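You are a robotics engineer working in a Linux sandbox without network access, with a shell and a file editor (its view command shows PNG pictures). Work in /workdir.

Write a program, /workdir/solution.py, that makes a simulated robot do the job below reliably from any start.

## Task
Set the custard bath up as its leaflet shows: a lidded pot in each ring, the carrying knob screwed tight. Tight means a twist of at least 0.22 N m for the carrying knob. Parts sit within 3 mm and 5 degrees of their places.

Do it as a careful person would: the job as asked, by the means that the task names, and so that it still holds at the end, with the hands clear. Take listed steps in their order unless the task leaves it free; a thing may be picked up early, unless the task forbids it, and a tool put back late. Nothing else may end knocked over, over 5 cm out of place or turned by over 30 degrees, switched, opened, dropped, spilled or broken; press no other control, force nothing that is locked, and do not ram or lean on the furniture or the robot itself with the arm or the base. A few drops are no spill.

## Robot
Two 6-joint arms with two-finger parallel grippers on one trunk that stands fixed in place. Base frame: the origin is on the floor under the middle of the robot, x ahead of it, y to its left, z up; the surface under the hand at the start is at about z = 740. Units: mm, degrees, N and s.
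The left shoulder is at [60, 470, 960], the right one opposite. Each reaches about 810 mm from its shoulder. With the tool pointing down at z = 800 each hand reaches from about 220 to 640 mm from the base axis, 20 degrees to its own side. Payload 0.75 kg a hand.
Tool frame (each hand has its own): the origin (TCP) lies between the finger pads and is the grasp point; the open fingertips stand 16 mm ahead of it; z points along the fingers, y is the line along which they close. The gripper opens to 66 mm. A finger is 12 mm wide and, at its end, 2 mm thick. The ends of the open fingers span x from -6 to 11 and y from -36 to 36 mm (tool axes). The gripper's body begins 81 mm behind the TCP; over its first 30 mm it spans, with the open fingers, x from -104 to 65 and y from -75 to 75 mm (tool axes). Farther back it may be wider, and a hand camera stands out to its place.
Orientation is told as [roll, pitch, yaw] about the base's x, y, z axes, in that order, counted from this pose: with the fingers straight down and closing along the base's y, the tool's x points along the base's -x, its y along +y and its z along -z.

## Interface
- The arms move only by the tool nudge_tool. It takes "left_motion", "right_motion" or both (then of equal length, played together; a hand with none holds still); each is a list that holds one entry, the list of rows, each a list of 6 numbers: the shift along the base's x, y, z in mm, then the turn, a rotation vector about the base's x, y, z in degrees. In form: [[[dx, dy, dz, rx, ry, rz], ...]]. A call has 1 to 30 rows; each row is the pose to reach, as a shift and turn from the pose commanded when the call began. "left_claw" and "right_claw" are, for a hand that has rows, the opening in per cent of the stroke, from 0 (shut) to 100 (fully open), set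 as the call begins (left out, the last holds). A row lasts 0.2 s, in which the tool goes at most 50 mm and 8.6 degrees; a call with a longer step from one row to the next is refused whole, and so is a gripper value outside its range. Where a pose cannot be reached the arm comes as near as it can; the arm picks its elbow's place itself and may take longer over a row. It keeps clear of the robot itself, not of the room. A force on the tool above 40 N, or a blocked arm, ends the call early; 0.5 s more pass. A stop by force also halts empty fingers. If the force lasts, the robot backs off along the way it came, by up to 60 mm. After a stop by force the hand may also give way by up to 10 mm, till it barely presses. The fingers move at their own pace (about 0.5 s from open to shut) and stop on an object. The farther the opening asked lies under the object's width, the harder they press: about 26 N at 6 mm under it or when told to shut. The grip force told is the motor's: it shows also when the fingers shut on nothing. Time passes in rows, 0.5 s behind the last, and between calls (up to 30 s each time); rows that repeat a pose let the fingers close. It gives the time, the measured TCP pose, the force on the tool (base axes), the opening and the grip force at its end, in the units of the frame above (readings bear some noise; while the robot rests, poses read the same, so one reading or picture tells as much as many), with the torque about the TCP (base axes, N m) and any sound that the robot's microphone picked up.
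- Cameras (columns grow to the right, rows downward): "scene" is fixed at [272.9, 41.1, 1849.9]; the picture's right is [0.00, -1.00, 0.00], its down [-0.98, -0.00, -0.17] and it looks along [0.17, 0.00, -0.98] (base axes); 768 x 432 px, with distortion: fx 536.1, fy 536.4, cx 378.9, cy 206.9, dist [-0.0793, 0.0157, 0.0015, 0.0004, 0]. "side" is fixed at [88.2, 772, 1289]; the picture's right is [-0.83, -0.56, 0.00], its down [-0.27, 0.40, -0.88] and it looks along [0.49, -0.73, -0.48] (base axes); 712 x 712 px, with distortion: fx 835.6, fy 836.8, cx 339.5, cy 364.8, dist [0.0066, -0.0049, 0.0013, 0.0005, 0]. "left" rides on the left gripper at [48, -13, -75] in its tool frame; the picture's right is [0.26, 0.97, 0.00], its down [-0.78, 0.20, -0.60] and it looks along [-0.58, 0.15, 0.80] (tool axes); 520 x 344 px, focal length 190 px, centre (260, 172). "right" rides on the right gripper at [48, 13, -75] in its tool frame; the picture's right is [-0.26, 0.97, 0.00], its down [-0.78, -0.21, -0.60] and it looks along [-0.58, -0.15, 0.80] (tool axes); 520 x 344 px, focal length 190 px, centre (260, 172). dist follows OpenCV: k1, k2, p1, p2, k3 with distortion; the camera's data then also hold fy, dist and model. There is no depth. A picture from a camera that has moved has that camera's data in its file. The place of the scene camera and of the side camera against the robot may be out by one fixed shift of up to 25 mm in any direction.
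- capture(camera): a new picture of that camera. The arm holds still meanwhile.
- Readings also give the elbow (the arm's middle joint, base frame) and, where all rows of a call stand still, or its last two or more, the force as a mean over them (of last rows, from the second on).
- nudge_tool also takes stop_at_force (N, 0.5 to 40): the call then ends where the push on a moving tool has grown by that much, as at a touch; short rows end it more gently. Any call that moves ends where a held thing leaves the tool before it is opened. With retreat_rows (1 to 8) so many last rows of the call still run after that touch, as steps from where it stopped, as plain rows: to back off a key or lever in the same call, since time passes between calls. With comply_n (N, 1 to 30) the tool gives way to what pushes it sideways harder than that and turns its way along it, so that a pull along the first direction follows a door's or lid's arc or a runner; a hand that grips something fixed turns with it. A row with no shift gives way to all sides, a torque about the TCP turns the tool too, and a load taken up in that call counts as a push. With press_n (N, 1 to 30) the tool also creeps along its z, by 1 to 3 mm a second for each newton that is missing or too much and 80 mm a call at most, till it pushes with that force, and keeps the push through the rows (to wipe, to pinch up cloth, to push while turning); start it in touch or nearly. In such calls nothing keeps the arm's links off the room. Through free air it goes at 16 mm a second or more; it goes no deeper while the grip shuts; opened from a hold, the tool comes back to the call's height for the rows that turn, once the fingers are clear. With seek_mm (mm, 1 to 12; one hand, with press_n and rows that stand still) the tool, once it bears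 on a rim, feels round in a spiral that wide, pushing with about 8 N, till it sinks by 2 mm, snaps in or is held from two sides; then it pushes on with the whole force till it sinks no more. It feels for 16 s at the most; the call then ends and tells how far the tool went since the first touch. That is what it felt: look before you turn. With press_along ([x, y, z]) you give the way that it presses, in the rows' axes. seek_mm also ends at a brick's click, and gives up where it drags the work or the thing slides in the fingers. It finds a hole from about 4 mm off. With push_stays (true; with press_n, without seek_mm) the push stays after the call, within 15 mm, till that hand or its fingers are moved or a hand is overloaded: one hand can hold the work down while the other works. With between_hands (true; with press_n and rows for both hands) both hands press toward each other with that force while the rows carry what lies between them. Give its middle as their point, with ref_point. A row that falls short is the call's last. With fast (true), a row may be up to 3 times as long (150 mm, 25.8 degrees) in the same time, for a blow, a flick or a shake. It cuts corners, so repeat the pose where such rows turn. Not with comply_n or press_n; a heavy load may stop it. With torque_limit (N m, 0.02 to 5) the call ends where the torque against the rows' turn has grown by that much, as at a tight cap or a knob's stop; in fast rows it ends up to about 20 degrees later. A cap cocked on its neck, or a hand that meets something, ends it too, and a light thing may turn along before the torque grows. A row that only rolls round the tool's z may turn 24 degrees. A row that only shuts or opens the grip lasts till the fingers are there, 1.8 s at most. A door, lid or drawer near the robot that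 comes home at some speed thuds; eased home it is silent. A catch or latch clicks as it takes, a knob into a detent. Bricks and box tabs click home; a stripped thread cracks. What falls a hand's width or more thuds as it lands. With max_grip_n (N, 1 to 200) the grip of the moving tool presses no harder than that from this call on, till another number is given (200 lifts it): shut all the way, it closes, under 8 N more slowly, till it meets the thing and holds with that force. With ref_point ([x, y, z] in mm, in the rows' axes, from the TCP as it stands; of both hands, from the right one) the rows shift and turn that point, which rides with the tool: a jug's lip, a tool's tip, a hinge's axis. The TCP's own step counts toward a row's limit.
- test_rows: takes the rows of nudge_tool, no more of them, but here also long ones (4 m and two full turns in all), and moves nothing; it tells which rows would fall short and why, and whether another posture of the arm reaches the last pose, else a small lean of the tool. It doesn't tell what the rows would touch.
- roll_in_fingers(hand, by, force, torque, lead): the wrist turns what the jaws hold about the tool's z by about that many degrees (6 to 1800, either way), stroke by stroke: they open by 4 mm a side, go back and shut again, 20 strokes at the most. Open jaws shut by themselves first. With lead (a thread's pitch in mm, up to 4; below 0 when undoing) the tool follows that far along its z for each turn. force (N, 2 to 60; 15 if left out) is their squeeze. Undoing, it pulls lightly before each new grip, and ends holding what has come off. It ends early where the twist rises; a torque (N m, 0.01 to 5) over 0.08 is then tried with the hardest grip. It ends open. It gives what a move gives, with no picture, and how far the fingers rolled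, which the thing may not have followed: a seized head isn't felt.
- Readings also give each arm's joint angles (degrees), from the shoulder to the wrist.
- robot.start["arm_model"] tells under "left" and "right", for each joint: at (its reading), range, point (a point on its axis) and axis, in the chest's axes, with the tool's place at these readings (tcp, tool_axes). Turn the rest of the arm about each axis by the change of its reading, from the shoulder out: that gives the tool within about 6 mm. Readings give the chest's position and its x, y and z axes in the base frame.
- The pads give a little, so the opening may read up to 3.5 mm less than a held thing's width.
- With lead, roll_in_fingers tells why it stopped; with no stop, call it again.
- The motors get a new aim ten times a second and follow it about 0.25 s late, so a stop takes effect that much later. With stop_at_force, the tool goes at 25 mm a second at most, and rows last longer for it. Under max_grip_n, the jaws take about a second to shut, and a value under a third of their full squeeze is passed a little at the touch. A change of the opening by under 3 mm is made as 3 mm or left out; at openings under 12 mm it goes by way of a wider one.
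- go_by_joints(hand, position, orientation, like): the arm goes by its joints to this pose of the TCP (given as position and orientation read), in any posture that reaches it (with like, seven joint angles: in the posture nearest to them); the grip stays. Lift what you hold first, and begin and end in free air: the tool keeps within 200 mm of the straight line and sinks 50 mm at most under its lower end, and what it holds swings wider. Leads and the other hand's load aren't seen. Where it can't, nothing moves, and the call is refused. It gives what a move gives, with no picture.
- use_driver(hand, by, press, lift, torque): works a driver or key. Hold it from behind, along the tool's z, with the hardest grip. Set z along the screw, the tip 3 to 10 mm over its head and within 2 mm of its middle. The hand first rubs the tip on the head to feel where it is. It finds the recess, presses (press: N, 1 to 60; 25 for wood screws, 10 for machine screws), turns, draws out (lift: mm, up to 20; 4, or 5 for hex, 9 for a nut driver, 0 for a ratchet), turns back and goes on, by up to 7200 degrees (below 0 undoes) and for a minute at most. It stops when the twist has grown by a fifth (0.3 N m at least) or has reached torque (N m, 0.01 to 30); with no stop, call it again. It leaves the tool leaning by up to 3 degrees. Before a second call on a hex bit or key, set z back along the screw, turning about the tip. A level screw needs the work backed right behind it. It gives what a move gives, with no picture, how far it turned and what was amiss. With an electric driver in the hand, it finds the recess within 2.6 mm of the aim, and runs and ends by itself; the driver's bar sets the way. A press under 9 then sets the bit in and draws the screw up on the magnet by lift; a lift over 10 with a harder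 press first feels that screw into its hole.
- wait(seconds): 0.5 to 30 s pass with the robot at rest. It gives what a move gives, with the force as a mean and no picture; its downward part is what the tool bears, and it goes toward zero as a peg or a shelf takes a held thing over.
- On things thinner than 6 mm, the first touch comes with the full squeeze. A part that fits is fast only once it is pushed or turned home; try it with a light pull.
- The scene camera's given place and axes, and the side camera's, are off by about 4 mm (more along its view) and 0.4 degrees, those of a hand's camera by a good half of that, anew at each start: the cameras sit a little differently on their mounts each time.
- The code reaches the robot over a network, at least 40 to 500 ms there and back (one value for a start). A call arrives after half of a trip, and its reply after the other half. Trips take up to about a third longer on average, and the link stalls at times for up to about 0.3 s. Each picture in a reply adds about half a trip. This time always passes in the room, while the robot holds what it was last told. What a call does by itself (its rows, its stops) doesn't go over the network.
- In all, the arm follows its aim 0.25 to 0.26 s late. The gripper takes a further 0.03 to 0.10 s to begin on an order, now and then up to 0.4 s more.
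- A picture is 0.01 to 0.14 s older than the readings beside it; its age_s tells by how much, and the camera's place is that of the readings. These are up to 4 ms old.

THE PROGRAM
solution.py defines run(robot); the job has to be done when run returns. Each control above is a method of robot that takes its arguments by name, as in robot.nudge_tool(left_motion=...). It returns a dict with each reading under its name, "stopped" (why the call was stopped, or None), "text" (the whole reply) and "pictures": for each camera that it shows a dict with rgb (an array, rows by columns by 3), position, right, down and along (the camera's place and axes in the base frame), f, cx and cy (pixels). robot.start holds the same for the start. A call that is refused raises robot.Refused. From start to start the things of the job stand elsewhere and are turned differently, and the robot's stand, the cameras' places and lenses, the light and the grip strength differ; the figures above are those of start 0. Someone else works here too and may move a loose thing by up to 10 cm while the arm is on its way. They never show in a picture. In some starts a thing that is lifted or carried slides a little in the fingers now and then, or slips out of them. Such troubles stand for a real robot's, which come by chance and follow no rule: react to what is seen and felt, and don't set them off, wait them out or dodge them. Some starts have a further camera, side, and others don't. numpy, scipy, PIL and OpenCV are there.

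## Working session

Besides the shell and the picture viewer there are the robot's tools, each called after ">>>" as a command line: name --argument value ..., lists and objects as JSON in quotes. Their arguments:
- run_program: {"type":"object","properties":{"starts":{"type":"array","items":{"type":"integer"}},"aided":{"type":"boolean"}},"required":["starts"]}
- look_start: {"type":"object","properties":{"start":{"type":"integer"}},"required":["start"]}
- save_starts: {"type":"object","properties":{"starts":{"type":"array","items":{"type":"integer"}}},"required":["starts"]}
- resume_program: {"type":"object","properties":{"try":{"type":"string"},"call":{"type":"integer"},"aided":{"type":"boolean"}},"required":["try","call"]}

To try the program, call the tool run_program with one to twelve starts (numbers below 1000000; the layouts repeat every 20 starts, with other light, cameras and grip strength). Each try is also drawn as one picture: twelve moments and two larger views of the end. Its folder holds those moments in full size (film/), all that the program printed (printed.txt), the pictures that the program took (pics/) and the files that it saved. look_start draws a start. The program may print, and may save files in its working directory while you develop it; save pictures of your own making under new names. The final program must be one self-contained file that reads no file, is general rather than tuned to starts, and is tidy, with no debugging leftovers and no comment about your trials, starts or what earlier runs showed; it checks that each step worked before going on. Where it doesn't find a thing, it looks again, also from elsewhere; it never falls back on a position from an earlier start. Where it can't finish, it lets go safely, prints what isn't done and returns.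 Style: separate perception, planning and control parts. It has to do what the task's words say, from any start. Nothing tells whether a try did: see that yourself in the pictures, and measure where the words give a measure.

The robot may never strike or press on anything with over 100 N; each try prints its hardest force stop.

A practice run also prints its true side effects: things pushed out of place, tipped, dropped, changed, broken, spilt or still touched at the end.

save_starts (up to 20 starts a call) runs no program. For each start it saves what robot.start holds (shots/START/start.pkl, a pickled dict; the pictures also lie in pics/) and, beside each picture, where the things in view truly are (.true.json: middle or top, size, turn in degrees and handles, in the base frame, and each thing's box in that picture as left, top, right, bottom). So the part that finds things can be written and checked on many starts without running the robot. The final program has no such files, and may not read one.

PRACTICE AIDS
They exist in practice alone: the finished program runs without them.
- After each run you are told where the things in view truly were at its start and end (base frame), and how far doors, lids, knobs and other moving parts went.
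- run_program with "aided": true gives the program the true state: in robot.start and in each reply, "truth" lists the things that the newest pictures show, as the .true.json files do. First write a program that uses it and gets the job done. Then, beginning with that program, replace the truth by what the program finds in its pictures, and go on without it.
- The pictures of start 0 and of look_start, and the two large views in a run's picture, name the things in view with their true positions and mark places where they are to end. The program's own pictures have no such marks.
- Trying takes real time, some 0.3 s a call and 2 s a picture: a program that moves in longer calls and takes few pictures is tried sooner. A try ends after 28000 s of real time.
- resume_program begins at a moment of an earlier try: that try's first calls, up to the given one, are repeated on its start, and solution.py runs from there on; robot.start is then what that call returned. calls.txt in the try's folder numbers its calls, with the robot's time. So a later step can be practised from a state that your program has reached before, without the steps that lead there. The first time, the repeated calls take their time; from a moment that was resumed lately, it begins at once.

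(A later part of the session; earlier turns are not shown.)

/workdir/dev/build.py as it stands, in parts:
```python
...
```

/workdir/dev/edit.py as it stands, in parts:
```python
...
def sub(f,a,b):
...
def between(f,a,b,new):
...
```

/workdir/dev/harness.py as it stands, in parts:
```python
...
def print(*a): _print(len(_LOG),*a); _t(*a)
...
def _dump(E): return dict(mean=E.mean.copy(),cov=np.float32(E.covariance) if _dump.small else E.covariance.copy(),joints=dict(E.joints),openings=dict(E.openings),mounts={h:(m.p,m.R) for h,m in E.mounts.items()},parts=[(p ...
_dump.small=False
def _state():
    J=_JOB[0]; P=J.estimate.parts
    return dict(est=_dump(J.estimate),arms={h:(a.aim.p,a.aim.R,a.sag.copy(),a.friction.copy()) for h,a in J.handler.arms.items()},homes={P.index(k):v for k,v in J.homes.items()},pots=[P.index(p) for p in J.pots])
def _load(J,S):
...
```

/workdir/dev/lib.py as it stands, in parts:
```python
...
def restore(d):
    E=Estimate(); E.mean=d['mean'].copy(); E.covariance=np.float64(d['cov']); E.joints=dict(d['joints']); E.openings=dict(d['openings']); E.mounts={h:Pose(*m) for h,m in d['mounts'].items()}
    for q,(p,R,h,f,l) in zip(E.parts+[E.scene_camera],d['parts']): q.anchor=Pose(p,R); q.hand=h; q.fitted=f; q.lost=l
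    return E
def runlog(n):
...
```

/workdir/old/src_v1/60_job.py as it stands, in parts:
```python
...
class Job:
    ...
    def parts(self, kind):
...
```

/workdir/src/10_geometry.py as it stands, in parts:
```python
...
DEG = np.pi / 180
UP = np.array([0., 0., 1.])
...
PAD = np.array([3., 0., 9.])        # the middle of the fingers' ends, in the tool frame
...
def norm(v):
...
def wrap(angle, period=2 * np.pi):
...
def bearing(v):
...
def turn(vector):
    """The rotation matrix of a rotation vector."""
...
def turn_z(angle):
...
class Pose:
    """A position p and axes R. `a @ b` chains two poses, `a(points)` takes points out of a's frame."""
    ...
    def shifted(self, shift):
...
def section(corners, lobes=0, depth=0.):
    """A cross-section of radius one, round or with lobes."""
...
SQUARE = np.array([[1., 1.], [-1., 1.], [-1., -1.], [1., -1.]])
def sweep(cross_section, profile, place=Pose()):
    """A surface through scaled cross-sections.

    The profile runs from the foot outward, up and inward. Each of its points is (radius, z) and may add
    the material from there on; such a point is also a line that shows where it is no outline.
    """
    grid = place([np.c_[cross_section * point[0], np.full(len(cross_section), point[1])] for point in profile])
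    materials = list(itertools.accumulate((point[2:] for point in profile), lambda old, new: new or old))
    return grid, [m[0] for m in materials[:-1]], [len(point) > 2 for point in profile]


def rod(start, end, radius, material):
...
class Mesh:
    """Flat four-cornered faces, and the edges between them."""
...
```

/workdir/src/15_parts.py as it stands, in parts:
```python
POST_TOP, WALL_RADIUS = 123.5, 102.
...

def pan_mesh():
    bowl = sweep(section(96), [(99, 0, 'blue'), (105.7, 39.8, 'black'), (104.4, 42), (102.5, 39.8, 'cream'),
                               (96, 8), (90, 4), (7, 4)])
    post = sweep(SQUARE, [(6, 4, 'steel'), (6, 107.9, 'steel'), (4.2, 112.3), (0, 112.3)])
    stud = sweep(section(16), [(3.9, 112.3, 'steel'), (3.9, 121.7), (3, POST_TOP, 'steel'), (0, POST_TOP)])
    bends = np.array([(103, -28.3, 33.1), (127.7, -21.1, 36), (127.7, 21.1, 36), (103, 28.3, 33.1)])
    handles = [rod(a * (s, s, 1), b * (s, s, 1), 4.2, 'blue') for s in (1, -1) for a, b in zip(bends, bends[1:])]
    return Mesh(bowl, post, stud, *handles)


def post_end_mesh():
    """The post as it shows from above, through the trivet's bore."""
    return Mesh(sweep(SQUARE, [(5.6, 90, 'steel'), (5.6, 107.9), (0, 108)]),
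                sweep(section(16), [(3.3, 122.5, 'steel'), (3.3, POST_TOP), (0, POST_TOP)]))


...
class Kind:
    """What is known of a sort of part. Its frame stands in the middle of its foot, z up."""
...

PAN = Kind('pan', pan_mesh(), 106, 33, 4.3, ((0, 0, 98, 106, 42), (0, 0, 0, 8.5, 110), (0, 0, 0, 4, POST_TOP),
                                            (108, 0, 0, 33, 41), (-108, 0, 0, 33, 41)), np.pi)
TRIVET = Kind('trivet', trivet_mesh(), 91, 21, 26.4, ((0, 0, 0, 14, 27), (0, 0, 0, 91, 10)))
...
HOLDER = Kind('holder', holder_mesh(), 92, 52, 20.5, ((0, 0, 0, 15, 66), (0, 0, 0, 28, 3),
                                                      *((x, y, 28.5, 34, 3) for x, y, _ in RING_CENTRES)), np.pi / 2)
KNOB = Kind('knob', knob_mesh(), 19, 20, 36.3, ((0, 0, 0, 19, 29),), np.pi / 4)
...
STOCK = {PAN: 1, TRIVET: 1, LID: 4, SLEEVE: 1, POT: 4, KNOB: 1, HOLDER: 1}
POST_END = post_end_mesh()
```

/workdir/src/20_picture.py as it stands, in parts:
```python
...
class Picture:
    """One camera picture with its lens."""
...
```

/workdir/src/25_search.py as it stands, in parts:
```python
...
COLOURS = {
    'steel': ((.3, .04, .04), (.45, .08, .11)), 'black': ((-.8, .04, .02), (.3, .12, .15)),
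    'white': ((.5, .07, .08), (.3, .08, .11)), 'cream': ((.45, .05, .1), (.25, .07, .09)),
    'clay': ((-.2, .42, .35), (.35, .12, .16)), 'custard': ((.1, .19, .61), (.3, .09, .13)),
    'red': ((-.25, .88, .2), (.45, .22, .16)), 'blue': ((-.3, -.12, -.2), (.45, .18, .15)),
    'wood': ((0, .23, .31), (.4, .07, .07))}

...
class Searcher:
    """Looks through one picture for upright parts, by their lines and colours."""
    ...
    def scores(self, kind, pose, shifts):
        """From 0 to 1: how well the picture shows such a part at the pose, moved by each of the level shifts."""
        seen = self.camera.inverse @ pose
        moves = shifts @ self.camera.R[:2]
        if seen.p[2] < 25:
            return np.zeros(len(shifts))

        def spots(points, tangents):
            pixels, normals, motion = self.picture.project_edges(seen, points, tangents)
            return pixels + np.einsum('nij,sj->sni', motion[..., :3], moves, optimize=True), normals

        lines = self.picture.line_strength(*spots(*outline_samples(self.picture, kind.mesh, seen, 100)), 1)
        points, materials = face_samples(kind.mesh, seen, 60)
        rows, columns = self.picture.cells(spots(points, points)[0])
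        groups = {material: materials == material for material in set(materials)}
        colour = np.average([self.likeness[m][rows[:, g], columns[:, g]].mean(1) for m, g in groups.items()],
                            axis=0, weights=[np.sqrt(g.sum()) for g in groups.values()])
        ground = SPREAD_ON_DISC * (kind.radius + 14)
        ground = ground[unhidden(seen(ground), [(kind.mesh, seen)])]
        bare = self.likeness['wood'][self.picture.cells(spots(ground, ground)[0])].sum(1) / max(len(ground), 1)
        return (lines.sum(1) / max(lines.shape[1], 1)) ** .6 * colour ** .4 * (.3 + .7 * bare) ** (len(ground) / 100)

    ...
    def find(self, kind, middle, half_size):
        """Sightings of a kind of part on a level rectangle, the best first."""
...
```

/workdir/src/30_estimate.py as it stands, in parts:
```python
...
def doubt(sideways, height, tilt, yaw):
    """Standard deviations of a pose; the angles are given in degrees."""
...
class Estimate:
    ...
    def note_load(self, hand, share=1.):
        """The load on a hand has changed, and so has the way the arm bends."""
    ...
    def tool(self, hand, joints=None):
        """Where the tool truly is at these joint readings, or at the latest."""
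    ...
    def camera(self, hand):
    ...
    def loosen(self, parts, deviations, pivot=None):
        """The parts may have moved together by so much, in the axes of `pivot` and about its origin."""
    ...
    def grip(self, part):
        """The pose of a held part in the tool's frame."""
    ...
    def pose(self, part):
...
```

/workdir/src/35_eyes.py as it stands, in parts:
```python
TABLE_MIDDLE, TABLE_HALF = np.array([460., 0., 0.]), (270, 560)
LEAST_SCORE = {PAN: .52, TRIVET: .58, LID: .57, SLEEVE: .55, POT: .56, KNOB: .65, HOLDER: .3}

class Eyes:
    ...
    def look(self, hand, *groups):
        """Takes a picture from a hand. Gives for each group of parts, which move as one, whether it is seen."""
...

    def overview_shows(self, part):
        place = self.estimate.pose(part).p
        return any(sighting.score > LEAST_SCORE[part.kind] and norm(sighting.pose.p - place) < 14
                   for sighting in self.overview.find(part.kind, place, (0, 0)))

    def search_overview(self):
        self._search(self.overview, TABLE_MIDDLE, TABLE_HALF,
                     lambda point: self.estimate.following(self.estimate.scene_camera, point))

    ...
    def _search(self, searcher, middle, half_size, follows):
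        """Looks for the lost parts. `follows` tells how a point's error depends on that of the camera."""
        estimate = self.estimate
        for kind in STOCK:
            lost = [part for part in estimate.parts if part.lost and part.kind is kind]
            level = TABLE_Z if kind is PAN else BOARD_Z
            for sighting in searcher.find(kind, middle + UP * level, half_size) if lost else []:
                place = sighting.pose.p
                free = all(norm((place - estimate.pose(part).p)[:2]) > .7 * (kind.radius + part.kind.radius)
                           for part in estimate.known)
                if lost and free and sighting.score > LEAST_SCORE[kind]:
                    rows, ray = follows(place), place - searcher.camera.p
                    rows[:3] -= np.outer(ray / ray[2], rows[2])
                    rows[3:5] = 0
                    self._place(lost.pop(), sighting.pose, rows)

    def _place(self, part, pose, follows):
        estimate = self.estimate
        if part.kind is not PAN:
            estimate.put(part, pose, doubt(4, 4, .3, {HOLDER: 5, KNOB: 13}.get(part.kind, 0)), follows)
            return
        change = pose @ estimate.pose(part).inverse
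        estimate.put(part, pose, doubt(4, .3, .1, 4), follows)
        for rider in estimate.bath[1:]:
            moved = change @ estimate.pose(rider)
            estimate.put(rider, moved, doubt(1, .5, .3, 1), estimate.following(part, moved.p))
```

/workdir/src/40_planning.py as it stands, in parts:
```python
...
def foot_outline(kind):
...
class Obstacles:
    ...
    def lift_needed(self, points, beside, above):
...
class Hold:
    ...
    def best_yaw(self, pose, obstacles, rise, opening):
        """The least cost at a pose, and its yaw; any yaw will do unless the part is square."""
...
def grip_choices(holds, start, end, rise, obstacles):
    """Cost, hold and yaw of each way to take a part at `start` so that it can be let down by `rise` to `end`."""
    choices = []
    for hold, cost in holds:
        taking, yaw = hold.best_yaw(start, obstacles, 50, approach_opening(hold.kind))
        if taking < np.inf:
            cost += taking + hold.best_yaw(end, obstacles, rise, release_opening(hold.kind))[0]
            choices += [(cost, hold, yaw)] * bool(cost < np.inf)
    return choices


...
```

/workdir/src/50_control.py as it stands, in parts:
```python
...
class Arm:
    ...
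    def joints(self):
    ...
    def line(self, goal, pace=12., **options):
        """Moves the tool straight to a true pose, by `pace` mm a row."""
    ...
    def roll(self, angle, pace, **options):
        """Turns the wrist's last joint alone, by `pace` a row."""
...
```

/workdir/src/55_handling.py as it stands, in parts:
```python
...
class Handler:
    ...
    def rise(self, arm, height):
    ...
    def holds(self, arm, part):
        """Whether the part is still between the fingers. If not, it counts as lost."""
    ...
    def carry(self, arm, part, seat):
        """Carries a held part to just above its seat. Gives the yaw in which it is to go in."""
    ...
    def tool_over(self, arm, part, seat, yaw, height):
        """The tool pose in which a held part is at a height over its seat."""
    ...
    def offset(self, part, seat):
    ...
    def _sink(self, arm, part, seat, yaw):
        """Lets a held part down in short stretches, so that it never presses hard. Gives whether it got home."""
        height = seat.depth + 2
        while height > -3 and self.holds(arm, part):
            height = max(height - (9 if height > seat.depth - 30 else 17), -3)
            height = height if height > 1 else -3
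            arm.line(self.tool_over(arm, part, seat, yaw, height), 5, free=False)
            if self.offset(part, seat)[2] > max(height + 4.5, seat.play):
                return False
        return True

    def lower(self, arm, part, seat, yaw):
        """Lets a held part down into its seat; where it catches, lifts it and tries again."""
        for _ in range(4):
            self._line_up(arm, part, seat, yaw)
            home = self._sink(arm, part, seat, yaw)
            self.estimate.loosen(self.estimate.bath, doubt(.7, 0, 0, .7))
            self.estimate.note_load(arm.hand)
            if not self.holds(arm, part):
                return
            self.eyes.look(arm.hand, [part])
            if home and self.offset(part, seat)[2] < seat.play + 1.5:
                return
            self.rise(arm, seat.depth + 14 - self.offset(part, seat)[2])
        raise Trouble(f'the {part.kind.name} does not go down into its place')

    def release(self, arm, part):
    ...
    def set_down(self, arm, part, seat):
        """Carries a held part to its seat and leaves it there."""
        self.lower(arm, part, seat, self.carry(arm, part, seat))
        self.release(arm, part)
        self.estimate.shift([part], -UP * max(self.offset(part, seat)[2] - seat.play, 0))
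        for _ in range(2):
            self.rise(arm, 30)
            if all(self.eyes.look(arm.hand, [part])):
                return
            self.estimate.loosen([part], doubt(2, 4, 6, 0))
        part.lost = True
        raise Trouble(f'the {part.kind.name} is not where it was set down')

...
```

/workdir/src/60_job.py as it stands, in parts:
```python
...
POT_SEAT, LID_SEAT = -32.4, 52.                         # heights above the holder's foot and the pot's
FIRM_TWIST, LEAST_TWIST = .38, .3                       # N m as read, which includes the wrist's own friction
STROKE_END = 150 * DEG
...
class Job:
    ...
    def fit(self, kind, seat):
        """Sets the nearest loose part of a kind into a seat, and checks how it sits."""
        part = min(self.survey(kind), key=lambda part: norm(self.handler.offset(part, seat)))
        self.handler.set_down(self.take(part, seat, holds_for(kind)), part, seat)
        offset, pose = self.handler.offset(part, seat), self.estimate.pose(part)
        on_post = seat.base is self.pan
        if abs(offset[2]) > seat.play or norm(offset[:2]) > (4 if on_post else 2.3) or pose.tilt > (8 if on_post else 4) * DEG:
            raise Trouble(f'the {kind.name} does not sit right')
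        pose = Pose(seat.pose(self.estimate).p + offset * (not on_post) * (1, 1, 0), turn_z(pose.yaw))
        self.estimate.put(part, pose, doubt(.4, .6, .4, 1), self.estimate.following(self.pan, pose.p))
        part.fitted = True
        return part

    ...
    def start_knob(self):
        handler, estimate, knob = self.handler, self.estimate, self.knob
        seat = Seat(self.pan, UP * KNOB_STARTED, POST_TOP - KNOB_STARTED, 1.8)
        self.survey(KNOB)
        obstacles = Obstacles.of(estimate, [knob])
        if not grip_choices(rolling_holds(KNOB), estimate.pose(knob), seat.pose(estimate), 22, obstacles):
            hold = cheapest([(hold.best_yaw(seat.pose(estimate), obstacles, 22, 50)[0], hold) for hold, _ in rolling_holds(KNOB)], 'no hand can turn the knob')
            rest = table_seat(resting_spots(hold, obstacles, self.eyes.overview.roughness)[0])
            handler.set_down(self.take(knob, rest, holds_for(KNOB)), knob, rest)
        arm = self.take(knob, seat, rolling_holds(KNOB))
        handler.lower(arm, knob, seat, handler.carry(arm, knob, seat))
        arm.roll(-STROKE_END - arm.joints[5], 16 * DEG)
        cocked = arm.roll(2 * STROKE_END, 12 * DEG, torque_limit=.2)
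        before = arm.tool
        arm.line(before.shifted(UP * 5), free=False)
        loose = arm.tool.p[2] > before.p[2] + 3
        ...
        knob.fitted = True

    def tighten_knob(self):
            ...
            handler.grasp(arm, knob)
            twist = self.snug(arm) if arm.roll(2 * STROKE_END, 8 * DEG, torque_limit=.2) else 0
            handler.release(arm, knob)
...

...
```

View /workdir/dev/a.png

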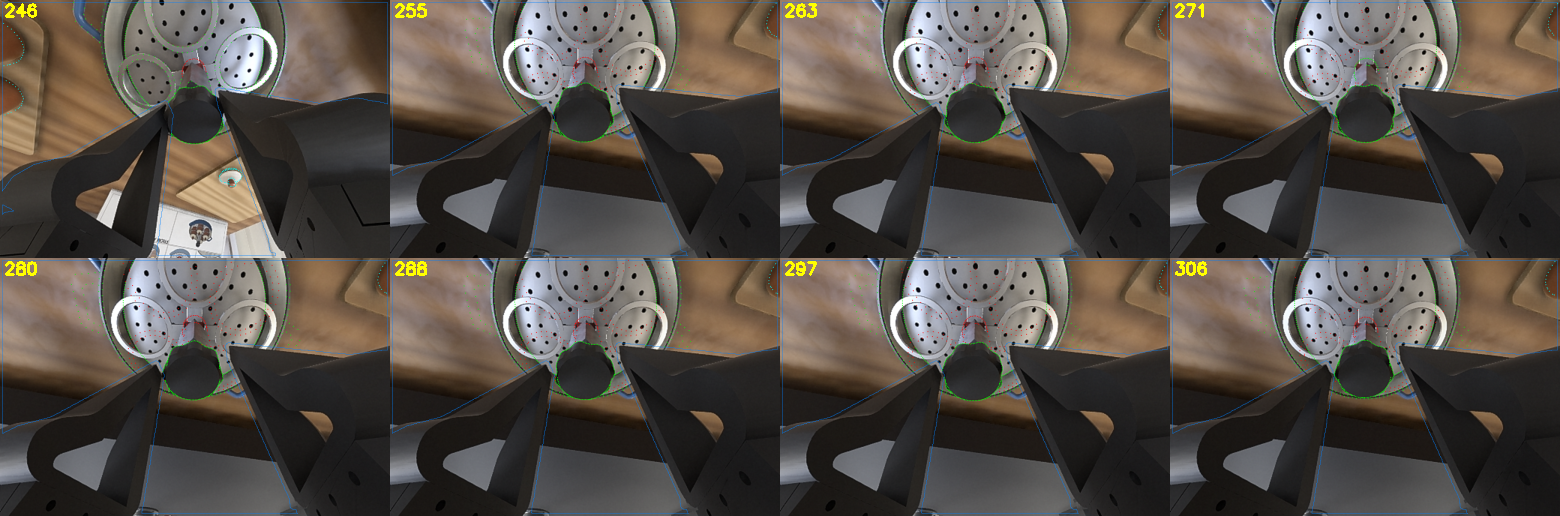

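```bash
cd /workdir/dev; python calls.py 016_start0 139-156 | cut -c1-200; sed -n 83,100p ../runs/016_start0/trace.txt | cut -c1-140;  python ov.py 016_start0 3 1 141 145 153 372-385
```

```text
139 capture left [{0: True, 1: True, 6: True}]
140 nudge l 3 t 278.6 [343.3 -16.8 890. ] q [ -55.3   32.2   79.7  -17.5   47.6 -134.9] err [-0.01, -0.01, 0.15, 0.2, -0.16, -0.11] F [ 1.3 -2.6 -2.2] w 27.9 
141 capture left [{0: True, 1: True, 6: True}]
142 nudge l 5 t 281.1 [343.3 -18.5 880.2] q [ -55.3   32.9   80.5  -18.5   45.5 -133.9] err [-0.05, -0.08, -0.09, -0.09, -0.2, -0.07] F [ 0.1 -0.2 -1.2] w 27.9 
143 nudge l 5 t 282.9 [342.6 -17.1 870.4] q [ -55.3   33.7   81.1  -18.7   44.7 -133.3] err [-0.04, -0.08, -0.02, 0.04, 0.18, -0.04] F [-5.   6.6 -3.2] w 27.9 
144 nudge l 4 t 284.6 [342.8 -20.  866.7] q [ -55.4   34.1   81.3  -19.4   43.4 -132.9] err [-0.15, -0.41, -0.3, -0.2, 0.06, -0.22] F [ 4.  -5.1  3.9] w 27.9 
145 capture left [{0: True, 1: True, 6: True}]
146 nudge l 7 t 287.5 [342.1 -19.7 899.1] q [ -55.4   31.5   79.3  -17.9   47.8 -135. ] err [-0.02, -0.1, 0.12, 0.03, -0.03, -0.02] F [ 0.2  0.1 -3.5] w 27.9 
147 capture left [{0: True, 1: True, 6: True}]
148 nudge l 4 t 289.7 [342.9 -17.3 891.7] q [ -54.5   29.6   86.1  -25.    39.  -126.8] err [-0.17, -0.15, 0.02, 0.14, -0.41, -0.18] F [ 2.7 -5.  -1.6] w 27.9 
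149 capture left [{0: True, 1: True, 6: True}]
150 nudge l 3 t 291.8 [343.2 -16.6 889.8] q [ -53.4   28.8   89.6  -33.5   34.9 -117.9] err [-0.07, 0.09, -0.18, -0.42, -0.19, 0.66] F [ 5.4 -7.3 -0.5] w 27.9 
151 capture left [{0: True, 1: True, 6: True}]
152 nudge l 3 t 293.9 [342.5 -15.4 888.4] q [ -53.2   28.6   90.6  -35.1   34.  -116.2] err [-0.08, 0.03, 0.1, -0.36, -0.3, 0.52] F [ 1.3 -1.7 -1.4] w 27.9 
153 capture left [{0: True, 1: True, 6: True}]
154 nudge l 5 t 296.6 [342.7 -13.9 876.5] q [ -53.2   29.6   91.2  -36.2   32.8 -115. ] err [-0.03, -0.1, 0.12, 0.19, -0.02, -0.27] F [-1.5  1.7 -2.5] w 27.9 
155 nudge l 4 t 298.3 [343.3 -14.8 869.2] q [ -53.1   30.4   91.6  -37.7   31.7 -113.2] err [-0.02, -0.19, 0.08, -0.15, -0.17, 0.04] F [ 2.5 -3.8 -1.3] w 27.9 
156 nudge l 5 t 300.2 [342.6 -13.3 858. ] q [ -53.2   31.4   92.2  -38.5   30.6 -112.5] err [-0.08, -0.16, 0.36, 0.28, -0.28, -0.66] F [-2.9  3.8 -2.6] w 27.9 
371   sunk True pot off [ 2.7  2.4 10.3] tilt 0.7
376   set pot off [ 1.2  1.7 10.9] tilt 0.8
376 STEP 7 set pot 1 in its ring t 718
385   seek pot False
385 the pot is not where it should be; trying again
385 STEP 7 set pot 1 in its ring t 736
388   placed pot 10 [ 495.  -265.5  750. ] 0
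397   at pot right lean 5 az 60 q [ 26.2  44.5  70.5   0.4  62.1 146.4] [ 540.2 -225.4  749.9]
398   pinch pot 51.1
407   lined pot off [ 0.6 -0.4 37.5] tilt 0.2
408   sunk False pot off [ 1.4  1.1 35.4] tilt 0.8
417   lined pot off [-1.2  0.6 41.3] tilt 0.1
418   sunk False pot off [ 1.3  2.8 35.5] tilt 0.7
423   lined pot off [-0.2 -1.3 40.2] tilt 0.2
424   sunk False pot off [ 2.3  2.4 35.5] tilt 0.9
431   lined pot off [ 0.1  0.2 40.2] tilt 0.2
432   sunk False pot off [ 1.7  2.5 35.2] tilt 0.7
434 the pot does not go down into its place; trying again
```

View /workdir/dev/a.png

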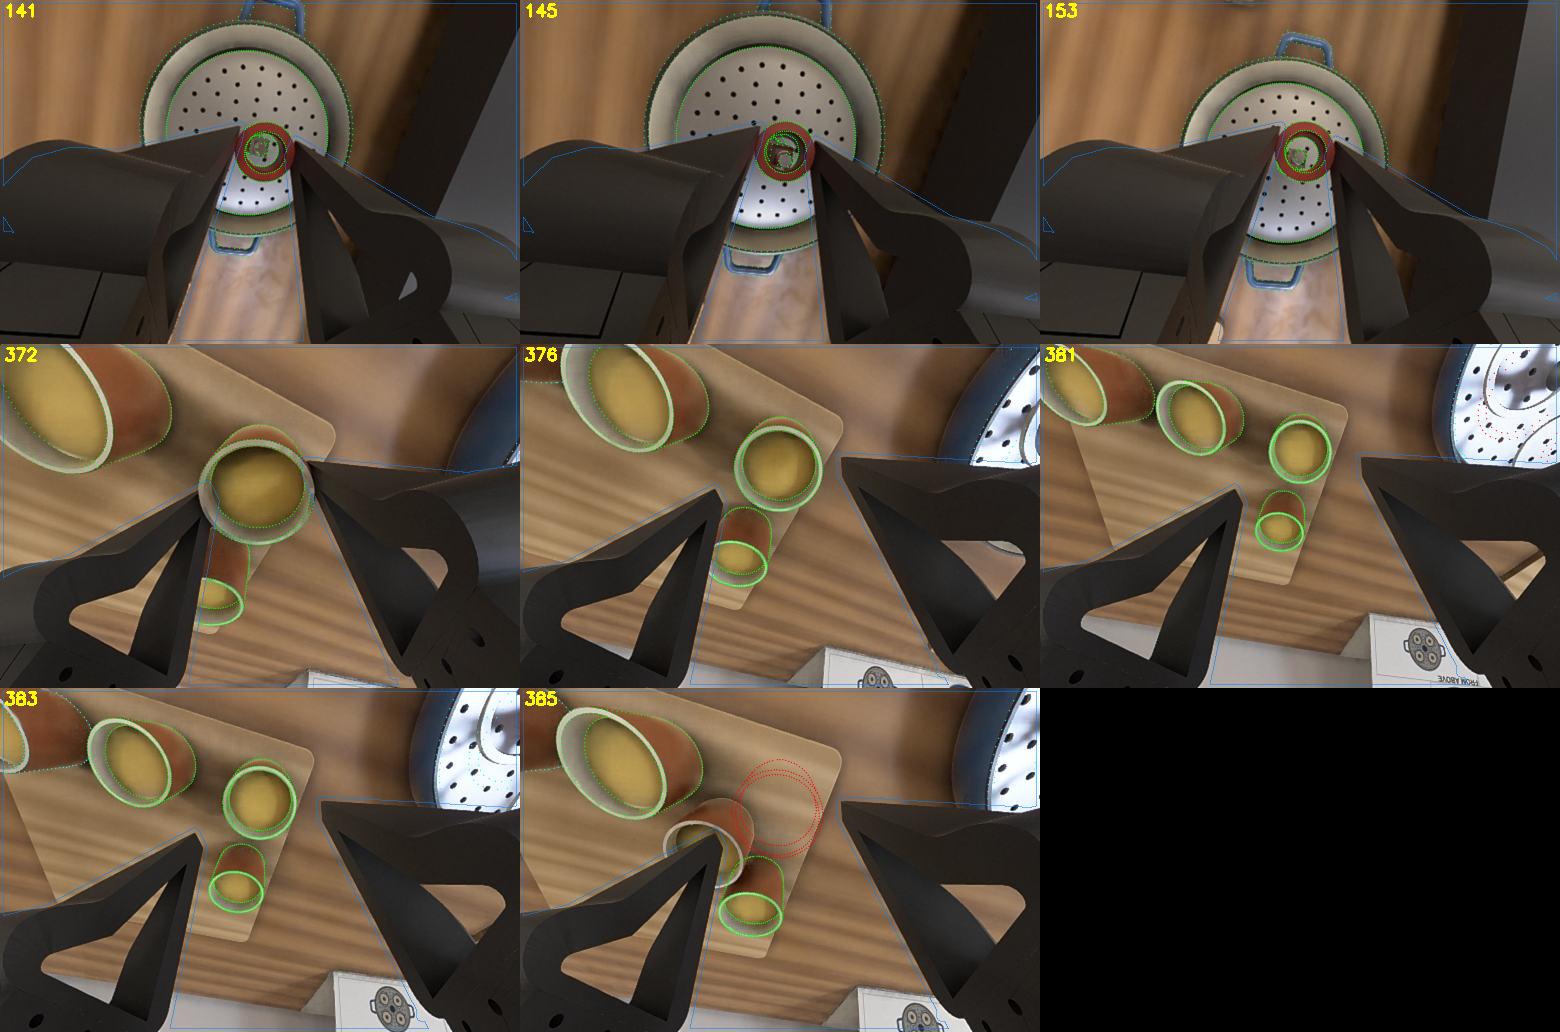

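```bash
cd /workdir/dev && cat > gr.py <<'EOF'
"""gr.py run a-b : grip of held part at each capture"""
from lib import *
s,L=runlog(sys.argv[1]); a=[int(x) for x in sys.argv[2].split('-')]
np.set_printoptions(precision=1)
for i in range(a[0],min(a[-1],len(L))+1):
    e=L[i-1]; o=e.get('obs')
    if not o: continue
    E=restore(o[-1]['before']); E.mean=o[-1]['after']; h=e['args']['camera']
    for p in E.parts:
        if p.hand==h:
            g=E.grip(p); T=E.tool(h); P=E.pose(p)
            print(i,[''.join(f"{k}{'+' if v else '-'}" for k,v in x['found'].items()) for x in o],p.kind.name,'grip pt',g(UP*p.kind.grip_height),'turn(own axes)',g.R.T@E.mean[p.slots][3:]/DEG,'lean',round(np.arccos(-T.R[2,2])/DEG,1),'az',round(bearing(T.R[:,2])/DEG),'rel pan',P.p-E.pose(E.parts[0]).p,'tilt',round(P.tilt/DEG,1))
EOF
python gr.py 016_start0 40-166; python gr.py 016_start5 40-132
```

```text
45 ['1+3+'] trivet grip pt [ 4.1 -0.1  8. ] turn(own axes) [-0.5 -0.   0.3] lean 19.5 az 51 rel pan [234.1 347.   18.7] tilt 0.9
48 ['1+0+'] trivet grip pt [ 3.9 -0.1  8. ] turn(own axes) [-0.5 -0.1  0.4] lean 19.7 az -30 rel pan [ -0.3  -0.6 139.9] tilt 0.6
50 ['1+0+5+'] trivet grip pt [ 3.9 -0.   8. ] turn(own axes) [-0.5 -0.1  0.2] lean 19.9 az -29 rel pan [ -0.6   0.1 127. ] tilt 0.1
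60 ['0+1+'] trivet grip pt [ 3.7 -0.2  7.6] turn(own axes) [-1.9  1.   0.1] lean 20.4 az -31 rel pan [-5.8  0.4  8. ] tilt 1.5
79 ['1+0+'] trivet grip pt [2.7 0.4 8.2] turn(own axes) [ 0.1  0.  -0.5] lean 19.7 az 111 rel pan [-0.3 -0.4 21.4] tilt 0.4
80 ['1+0+'] trivet grip pt [2.7 0.4 8.2] turn(own axes) [ 0.2  0.1 -0.7] lean 19.7 az 111 rel pan [-0.3 -0.4 21.5] tilt 0.4
100 ['1+0+'] trivet grip pt [4.1 0.2 8.8] turn(own axes) [ 0.1 -0.   0.3] lean 19.7 az 30 rel pan [-0.2 -0.1 22.7] tilt 0.0
102 ['1+0+'] trivet grip pt [3.9 0.1 8.7] turn(own axes) [ 0.3 -0.   0.2] lean 19.7 az 31 rel pan [ -1.    1.6 141.6] tilt 0.2
104 ['1+0+'] trivet grip pt [3.8 0.1 8.7] turn(own axes) [ 0.3 -0.1  0.2] lean 19.2 az 31 rel pan [ -0.4   0.6 126.9] tilt 0.3
114 ['0+1+'] trivet grip pt [4.1 0.2 8.8] turn(own axes) [ 0.2 -0.3  0.1] lean 19.7 az 31 rel pan [0.3 0.3 4.5] tilt 0.2
133 ['3+6+'] sleeve grip pt [ 0.3 -0.1 10.1] turn(own axes) [-0.5  0.2  0.1] lean 25.3 az -10 rel pan [253.9 198.9  27. ] tilt 0.3
137 ['0+1+6+'] sleeve grip pt [ 0.2 -0.1 10.2] turn(own axes) [-0.3  0.2  0.2] lean 25.5 az -92 rel pan [ -1.8  -1.3 143.5] tilt 0.7
139 ['0+1+6+'] sleeve grip pt [ 0.1 -0.1 10.3] turn(own axes) [-0.3  0.1  0.2] lean 25.5 az -89 rel pan [  1.   -1.3 129.1] tilt 0.5
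141 ['0+1+6+'] sleeve grip pt [ 0.1 -0.1 10.3] turn(own axes) [-0.3  0.2  0.2] lean 25.1 az -90 rel pan [  0.4   0.5 127.9] tilt 0.3
145 ['0+1+6+'] sleeve grip pt [ 0.5 -0.1 10.1] turn(own axes) [-0.6  2.1  0.3] lean 26.0 az -89 rel pan [ -0.3  -3.  105.3] tilt 1.2
147 ['0+1+6+'] sleeve grip pt [ 0.3 -0.1 10.2] turn(own axes) [-0.6  6.2  0.6] lean 25.9 az -89 rel pan [ -1.   -1.7 137.4] tilt 5.4
149 ['0+1+6+'] sleeve grip pt [ 0.4 -0.1  9.8] turn(own axes) [ 0.1 10.4  0.8] lean 31.5 az -87 rel pan [  0.1  -0.9 130.8] tilt 4.0
151 ['0+1+6+'] sleeve grip pt [ 0.4 -0.1  9.7] turn(own axes) [ 0.1 11.2  0.9] lean 35.8 az -88 rel pan [  0.3  -1.8 129.6] tilt 0.4
153 ['0+1+6+'] sleeve grip pt [ 0.5 -0.1  9.7] turn(own axes) [ 0.1 11.2  1. ] lean 36.4 az -88 rel pan [ -0.3  -1.  128.5] tilt 0.2
162 ['0+1+6+'] sleeve grip pt [ 0.5 -0.1  9.8] turn(own axes) [-0.6 10.7  1.1] lean 36.4 az -88 rel pan [-0.2 -0.8 33.1] tilt 1.0
43 ['1+3+6+'] trivet grip pt [ 3.5 -0.1  8.2] turn(own axes) [-0.  -0.1  0.2] lean 19.6 az 11 rel pan [247.1 362.8  28.1] tilt 0.4
47 ['1+0+'] trivet grip pt [ 3.3 -0.1  8.2] turn(own axes) [-0.1 -0.1  0.2] lean 19.4 az -83 rel pan [  0.8   3.2 138.1] tilt 0.5
49 ['1+0+'] trivet grip pt [ 3.3 -0.   8.2] turn(own axes) [-0.1 -0.2  0.3] lean 19.0 az -83 rel pan [  0.3  -0.3 125.7] tilt 0.6
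59 ['0+1+'] trivet grip pt [ 3.4 -0.1  8. ] turn(own axes) [0.2 0.  0.5] lean 20.2 az -81 rel pan [-1.4  0.5  4.7] tilt 1.0
79 ['4+6+'] sleeve grip pt [ 3.5 -0.   8.7] turn(own axes) [ 0.3  0.2 -0.1] lean 25.2 az -11 rel pan [268.9 215.7  32.4] tilt 0.1
82 ['0+1+6+'] sleeve grip pt [ 3.5 -0.1  8.6] turn(own axes) [0.1 0.1 0.1] lean 25.1 az -30 rel pan [  2.1   0.  143.2] tilt 0.1
84 ['0+1+6+'] sleeve grip pt [ 3.5 -0.1  8.6] turn(own axes) [0.1 0.1 0.3] lean 24.8 az -31 rel pan [ -0.2  -0.8 127.9] tilt 0.2
93 ['0+1+6+'] sleeve grip pt [ 3.5 -0.1  8.6] turn(own axes) [-0.4  1.3  0.3] lean 25.2 az -31 rel pan [-0.2 -0.8 32.6] tilt 1.1
113 ['12+11+'] holder grip pt [2.9 0.  7.8] turn(own axes) [-0.  -0.1 -0. ] lean 4.1 az 2 rel pan [ 281.7 -364.4   28.4] tilt 0.8
116 ['12+0+1+6+'] holder grip pt [3.  0.  7.8] turn(own axes) [ 0.  -0.1 -0. ] lean 4.3 az -1 rel pan [ -4.6  -1.8 138.2] tilt 1.1
118 ['12+0+1+6+'] holder grip pt [3.  0.  7.8] turn(own axes) [ 0.  -0.1 -0. ] lean 5.1 az 13 rel pan [ -0.6   1.8 127.5] tilt 0.2
120 ['12+0+1+6+'] holder grip pt [3.  0.1 7.8] turn(own axes) [ 0.  -0.1 -0. ] lean 4.8 az 8 rel pan [ -0.9  -0.5 128.1] tilt 0.3
128 ['12+0+1+6-5-10+'] holder grip pt [3.  0.1 7.6] turn(own axes) [-0.4 -0.1 -0.1] lean 5.4 az 19 rel pan [-0.2  0.7 47.3] tilt 0.5
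```

```bash
cd /workdir/dev && cat > t3.py <<'EOF'
from lib import *
import dataclasses
def shell():
    bowl = sweep(section(96), [(99, 0, 'blue'), (105.7, 39.8, 'black'), (104.4, 42), (102.5, 39.8, 'cream'),(100,27),(0,27)])
    bowl[1][-1]='any'
    bends = np.array([(103, -28.3, 33.1), (127.7, -21.1, 36), (127.7, 21.1, 36), (103, 28.3, 33.1)])
    return Mesh(bowl,*[rod(a * (s, s, 1), b * (s, s, 1), 4.2, 'blue') for s in (1, -1) for a, b in zip(bends, bends[1:])])
COLOURS['any']=((0,0,0),(9,9,9))
P2=dataclasses.replace(PAN,mesh=shell())
def test(name,shot):
    pic=Picture(shot); S=Searcher(pic,pic.given_pose)
    print(name,[[(round(s.score,2),s.pose.p[:2].round().tolist(),round(s.pose.yaw/DEG)) for s in S.find(K,TABLE_MIDDLE+UP*740,TABLE_HALF)[:2]] for K in (PAN,P2)].__repr__().replace('np.float64',''))
for run in ('016_start5','016_start0'):
    s,L=runlog(run)
    for i,e in enumerate(L):
        if e['args'].get('camera')=='scene' and i<400: test(i+1,e['reply']['pictures']['scene'])
EOF
python t3.py
```

```text
5 [[((0.81), [501.0, -10.0], 100), ((0.39), [607.0, 354.0], 172)], [((0.81), [502.0, -10.0], 100), ((0.46), [566.0, 262.0], 44)]]
31 [[((0.81), [349.0, -13.0], 100), ((0.38), [607.0, 354.0], 168)], [((0.84), [349.0, -13.0], 100), ((0.46), [566.0, 262.0], 44)]]
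67 [[((0.68), [350.0, -13.0], 100), ((0.37), [568.0, 265.0], 0)], [((0.76), [349.0, -13.0], 100), ((0.45), [349.0, -636.0], 32)]]
101 [[((0.68), [349.0, -12.0], 100), ((0.37), [569.0, 265.0], 4)], [((0.75), [349.0, -13.0], 100), ((0.45), [386.0, -618.0], 152)]]
137 [[((0.64), [350.0, -11.0], 100), ((0.36), [784.0, 337.0], 0)], [((0.73), [349.0, -13.0], 100), ((0.43), [348.0, -648.0], 180)]]
256 [[((0.59), [345.0, -23.0], 96), ((0.36), [572.0, 266.0], 44)], [((0.72), [345.0, -23.0], 96), ((0.44), [350.0, -648.0], 180)]]
286 [[((0.57), [345.0, -22.0], 96), ((0.37), [572.0, 259.0], 164)], [((0.72), [347.0, -23.0], 96), ((0.44), [349.0, -636.0], 32)]]
317 [[((0.58), [345.0, -22.0], 100), ((0.37), [572.0, 266.0], 12)], [((0.73), [345.0, -22.0], 96), ((0.43), [351.0, -636.0], 32)]]
346 [[((0.55), [345.0, -23.0], 100), ((0.37), [570.0, 266.0], 4)], [((0.71), [347.0, -23.0], 96), ((0.44), [785.0, 337.0], 180)]]
377 [[((0.5), [345.0, -21.0], 96), ((0.37), [572.0, 262.0], 164)], [((0.66), [347.0, -23.0], 96), ((0.44), [353.0, -637.0], 156)]]
396 [[((0.5), [345.0, -23.0], 96), ((0.38), [572.0, 260.0], 132)], [((0.66), [347.0, -23.0], 96), ((0.43), [781.0, 337.0], 72)]]
5 [[((0.82), [535.0, -34.0], 92), ((0.45), [589.0, 329.0], 168)], [((0.84), [535.0, -34.0], 92), ((0.53), [790.0, 329.0], 56)]]
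33 [[((0.83), [334.0, -24.0], 92), ((0.45), [589.0, 329.0], 168)], [((0.85), [334.0, -24.0], 92), ((0.53), [790.0, 329.0], 56)]]
68 [[((0.74), [336.0, -24.0], 92), ((0.47), [792.0, 320.0], 48)], [((0.79), [334.0, -24.0], 92), ((0.54), [790.0, 329.0], 56)]]
88 [[((0.74), [334.0, -26.0], 92), ((0.45), [792.0, 329.0], 52)], [((0.8), [336.0, -26.0], 92), ((0.53), [790.0, 329.0], 56)]]
122 [[((0.73), [334.0, -26.0], 92), ((0.47), [792.0, 320.0], 48)], [((0.79), [336.0, -26.0], 92), ((0.53), [790.0, 329.0], 56)]]
170 [[((0.75), [334.0, -28.0], 92), ((0.47), [792.0, 320.0], 48)], [((0.8), [336.0, -26.0], 92), ((0.54), [790.0, 329.0], 56)]]
202 [[((0.7), [334.0, -26.0], 92), ((0.47), [792.0, 320.0], 48)], [((0.76), [336.0, -26.0], 92), ((0.53), [790.0, 329.0], 56)]]
323 [[((0.67), [335.0, -31.0], 60), ((0.47), [790.0, 324.0], 48)], [((0.77), [334.0, -30.0], 56), ((0.53), [790.0, 329.0], 56)]]
379 [[((0.67), [335.0, -31.0], 60), ((0.47), [792.0, 320.0], 48)], [((0.76), [333.0, -31.0], 56), ((0.53), [790.0, 329.0], 56)]]
388 [[((0.67), [335.0, -31.0], 60), ((0.47), [790.0, 324.0], 48)], [((0.76), [333.0, -31.0], 56), ((0.54), [790.0, 329.0], 56)]]
```

```bash
cd /workdir/dev && python - <<'EOF'
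from edit import *
between('15_parts.py','def pan_mesh():','def post_end_mesh','''def pan_mesh(inside, *more):
    bowl = sweep(section(96), [(99, 0, 'blue'), (105.7, 39.8, 'black'), (104.4, 42), (102.5, 39.8, 'cream'), *inside])
    bends = np.array([(103, -28.3, 33.1), (127.7, -21.1, 36), (127.7, 21.1, 36), (103, 28.3, 33.1)])
    handles = [rod(a * (s, s, 1), b * (s, s, 1), 4.2, 'blue') for s in (1, -1) for a, b in zip(bends, bends[1:])]
    return Mesh(bowl, *more, *handles)


def empty_pan_mesh():
    post = sweep(SQUARE, [(6, 4, 'steel'), (6, 107.9, 'steel'), (4.2, 112.3), (0, 112.3)])
    stud = sweep(section(16), [(3.9, 112.3, 'steel'), (3.9, 121.7), (3, POST_TOP, 'steel'), (0, POST_TOP)])
    return pan_mesh([(96, 8), (90, 4), (7, 4)], post, stud)


''')
sub('15_parts.py',"PAN = Kind('pan', pan_mesh(), 106, 33, 4.3, ((0, 0, 98, 106, 42), (0, 0, 0, 8.5, 110), (0, 0, 0, 4, POST_TOP),\n                                            (108,","PAN = Kind('pan', empty_pan_mesh(), 106, 33, 4.3, ((0, 0, 98, 106, 42), (0, 0, 0, 8.5, 110), (0, 0, 0, 4, POST_TOP),\n                                                  (108,")
sub('15_parts.py',"POST_END = post_end_mesh()","POST_END = post_end_mesh()\nPAN_WITH_ANYTHING = pan_mesh([(100, 27), (99, 27, 'anything'), (0, 27)])")
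sub('10_geometry.py',"[len(point) > 2 for point in profile]","[point[2:] not in ((), ('anything',)) for point in profile]")
sub('25_search.py',"    'wood': ((0, .23, .31), (.4, .07, .07))}","    'wood': ((0, .23, .31), (.4, .07, .07)), 'anything': ((0, 0, 0), (9, 9, 9))}")
sub('25_search.py',"        seen = self.camera.inverse @ pose\n","        mesh, seen = PAN_WITH_ANYTHING if kind is PAN else kind.mesh, self.camera.inverse @ pose\n")
s=open('25_search.py').read(); i=s.index('moves = shifts'); open('25_search.py','w').write(s[:i]+s[i:].replace('kind.mesh','mesh'))
sub('35_eyes.py',"PAN: .52","PAN: .48")
between('35_eyes.py','    def overview_shows','    def search_overview','''    def overview_shows(self, part):
        kind, pose = part.kind, self.estimate.pose(part)
        return any(sighting.score > LEAST_SCORE[kind] and norm(sighting.pose.p - pose.p) < 14
                   and (kind not in (PAN, HOLDER) or abs(wrap(sighting.pose.yaw - pose.yaw, kind.period)) < 12 * DEG)
                   for sighting in self.overview.find(kind, pose.p, (0, 0)))

''')
sub('35_eyes.py',"                if lost and free and sighting.score","                if lost and free and place[0] < TABLE_BACK and sighting.score")
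sub('35_eyes.py',"TABLE_MIDDLE, TABLE_HALF = np.array([460., 0., 0.]), (270, 560)","TABLE_MIDDLE, TABLE_HALF, TABLE_BACK = np.array([460., 0., 0.]), (270, 560), 760")
sub('35_eyes.py',"doubt(4, 4, .3, {HOLDER: 5, KNOB: 13}.get(part.kind, 0)), follows)","doubt(4, 5 if part.anchor.p.any() else 1.2, .3, {HOLDER: 5, KNOB: 13}.get(part.kind, 0)), follows)")
sub('35_eyes.py',"        change = pose @ estimate.pose(part).inverse\n","        before = estimate.pose(part)\n        pose = Pose(pose.p, turn_z(before.yaw + wrap(pose.yaw - before.yaw, PAN.period)))\n        change = pose @ before.inverse\n")
sub('40_planning.py',"    choices = []\n    for hold, cost in holds:\n        taking, yaw = hold.best_yaw(start, obstacles, 50,","    choices, lift = [], max(obstacles.lift_needed(start(foot_outline(holds[0][0].kind)), 8, 18), 50)\n    for hold, cost in holds:\n        taking, yaw = hold.best_yaw(start, obstacles, lift,")
sub('55_handling.py',"            self.estimate.loosen(self.estimate.bath, doubt(.7, 0, 0, .7))\n            self.estimate.note_load(arm.hand)\n            if not self.holds(arm, part):\n                return\n            self.eyes.look(arm.hand, [part])\n",
"            self.estimate.loosen(self.estimate.bath, doubt(1.5, 0, 0, 1 if home else 3.5))\n            self.estimate.note_load(arm.hand)\n            if not self.holds(arm, part):\n                return\n            self.estimate.loosen([part], np.eye(6)[4] * (2 if home else 7) * DEG, arm.tool @ Pose(PAD))\n            self.eyes.look(arm.hand, [part], self.estimate.bath)\n")
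sub('55_handling.py',"            self.rise(arm, seat.depth + 14 - self.offset(part, seat)[2])\n","            self.rise(arm, seat.depth + 14 - self.offset(part, seat)[2])\n            self.estimate.loosen([part], np.eye(6)[4] * 7 * DEG, arm.tool @ Pose(PAD))\n")
sub('55_handling.py',"            if all(self.eyes.look(arm.hand, [part])):","            if self.eyes.look(arm.hand, [part], self.estimate.bath)[0]:")
sub('55_handling.py',"            arm.line(self.tool_over(arm, part, seat, yaw, height), 5, free=False)\n","            tool = self.tool_over(arm, part, seat, yaw, height)\n            arm.line(tool.shifted(tool.R[:, 2] * (-1.3, -1.3, 0)), 5, free=False)\n")
sub('60_job.py',"        handler.lower(arm, knob, seat, handler.carry(arm, knob, seat))\n        arm.roll(-STROKE_END - arm.joints[5], 16 * DEG)\n        cocked = arm.roll(2 * STROKE_END, 12 * DEG, torque_limit=.2)",
"        handler.carry(arm, knob, seat)\n        arm.roll(-STROKE_END - arm.joints[5], 16 * DEG)\n        handler.lower(arm, knob, seat, estimate.pose(knob).yaw)\n        cocked = arm.roll(2 * STROKE_END, 12 * DEG, torque_limit=.2)")
sub('60_job.py',"            arm.roll(-STROKE_END - arm.joints[5], 16 * DEG)\n            handler.rise(arm, 20)","            arm.roll(-STROKE_END - arm.joints[5], 8 * DEG, torque_limit=.3)\n            handler.rise(arm, 20)")
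sub('60_job.py',"8 * DEG, torque_limit=.2) else 0","8 * DEG, torque_limit=.15) else 0")
sub('60_job.py',"FIRM_TWIST, LEAST_TWIST = .38, .3 ","FIRM_TWIST, LEAST_TWIST = .42, .33")
sub('60_job.py',"(4 if on_post else 2.3)","(7 if on_post else 2.3)")
EOF
sed -i 's/^_dump.small=False/_dump.small=True/; s/    return dict(est=_dump(J.estimate),/    return dict(est=dict(_dump(J.estimate),cov=J.estimate.covariance.copy()),/' harness.py; cat t2.py; cd ..; python dev/build.py dev
```

```text
from lib import *
import json,time
def test(tag,p,TH):
    t0=time.time(); pic=Picture(p); S=Searcher(pic,pic.given_pose); out=[]
    for k,c in((PAN,1),(TRIVET,1),(SLEEVE,1),(HOLDER,1),(KNOB,1),(POT,4),(LID,4)):
        F=S.find(k,np.array([480,0,740. if k is PAN else 750]),(230,540)); T=[t for t in TH if NAMES.get(t['name']) is k]
        hit=[any(norm(f.pose.p[:2]-t['centre'][:2])<38 for t in T) for f in F]
        o=k.name[:3]+' '+' '.join(f'{f.score*100:.0f}' for f,h in zip(F,hit) if h)+'/'+''.join([f'{f.score*100:.0f}' for f,h in zip(F,hit) if not h][:1])
        if k.period and T: o+=f' y{wrap(F[0].pose.yaw-T[0]["yaw"]*DEG,k.period)/DEG:.0f}'
        out.append(o)
    print(tag,f'{time.time()-t0:.1f}s',' | '.join(out))
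if __name__=='__main__':
    for n in range(20):
        d=pickle.load(open(f'shots/{n}/start.pkl','rb')); test(n,d['pictures']['scene'],json.load(open(f'shots/{n}/pics/000_scene.true.json'))['things'])
1945 lines
```

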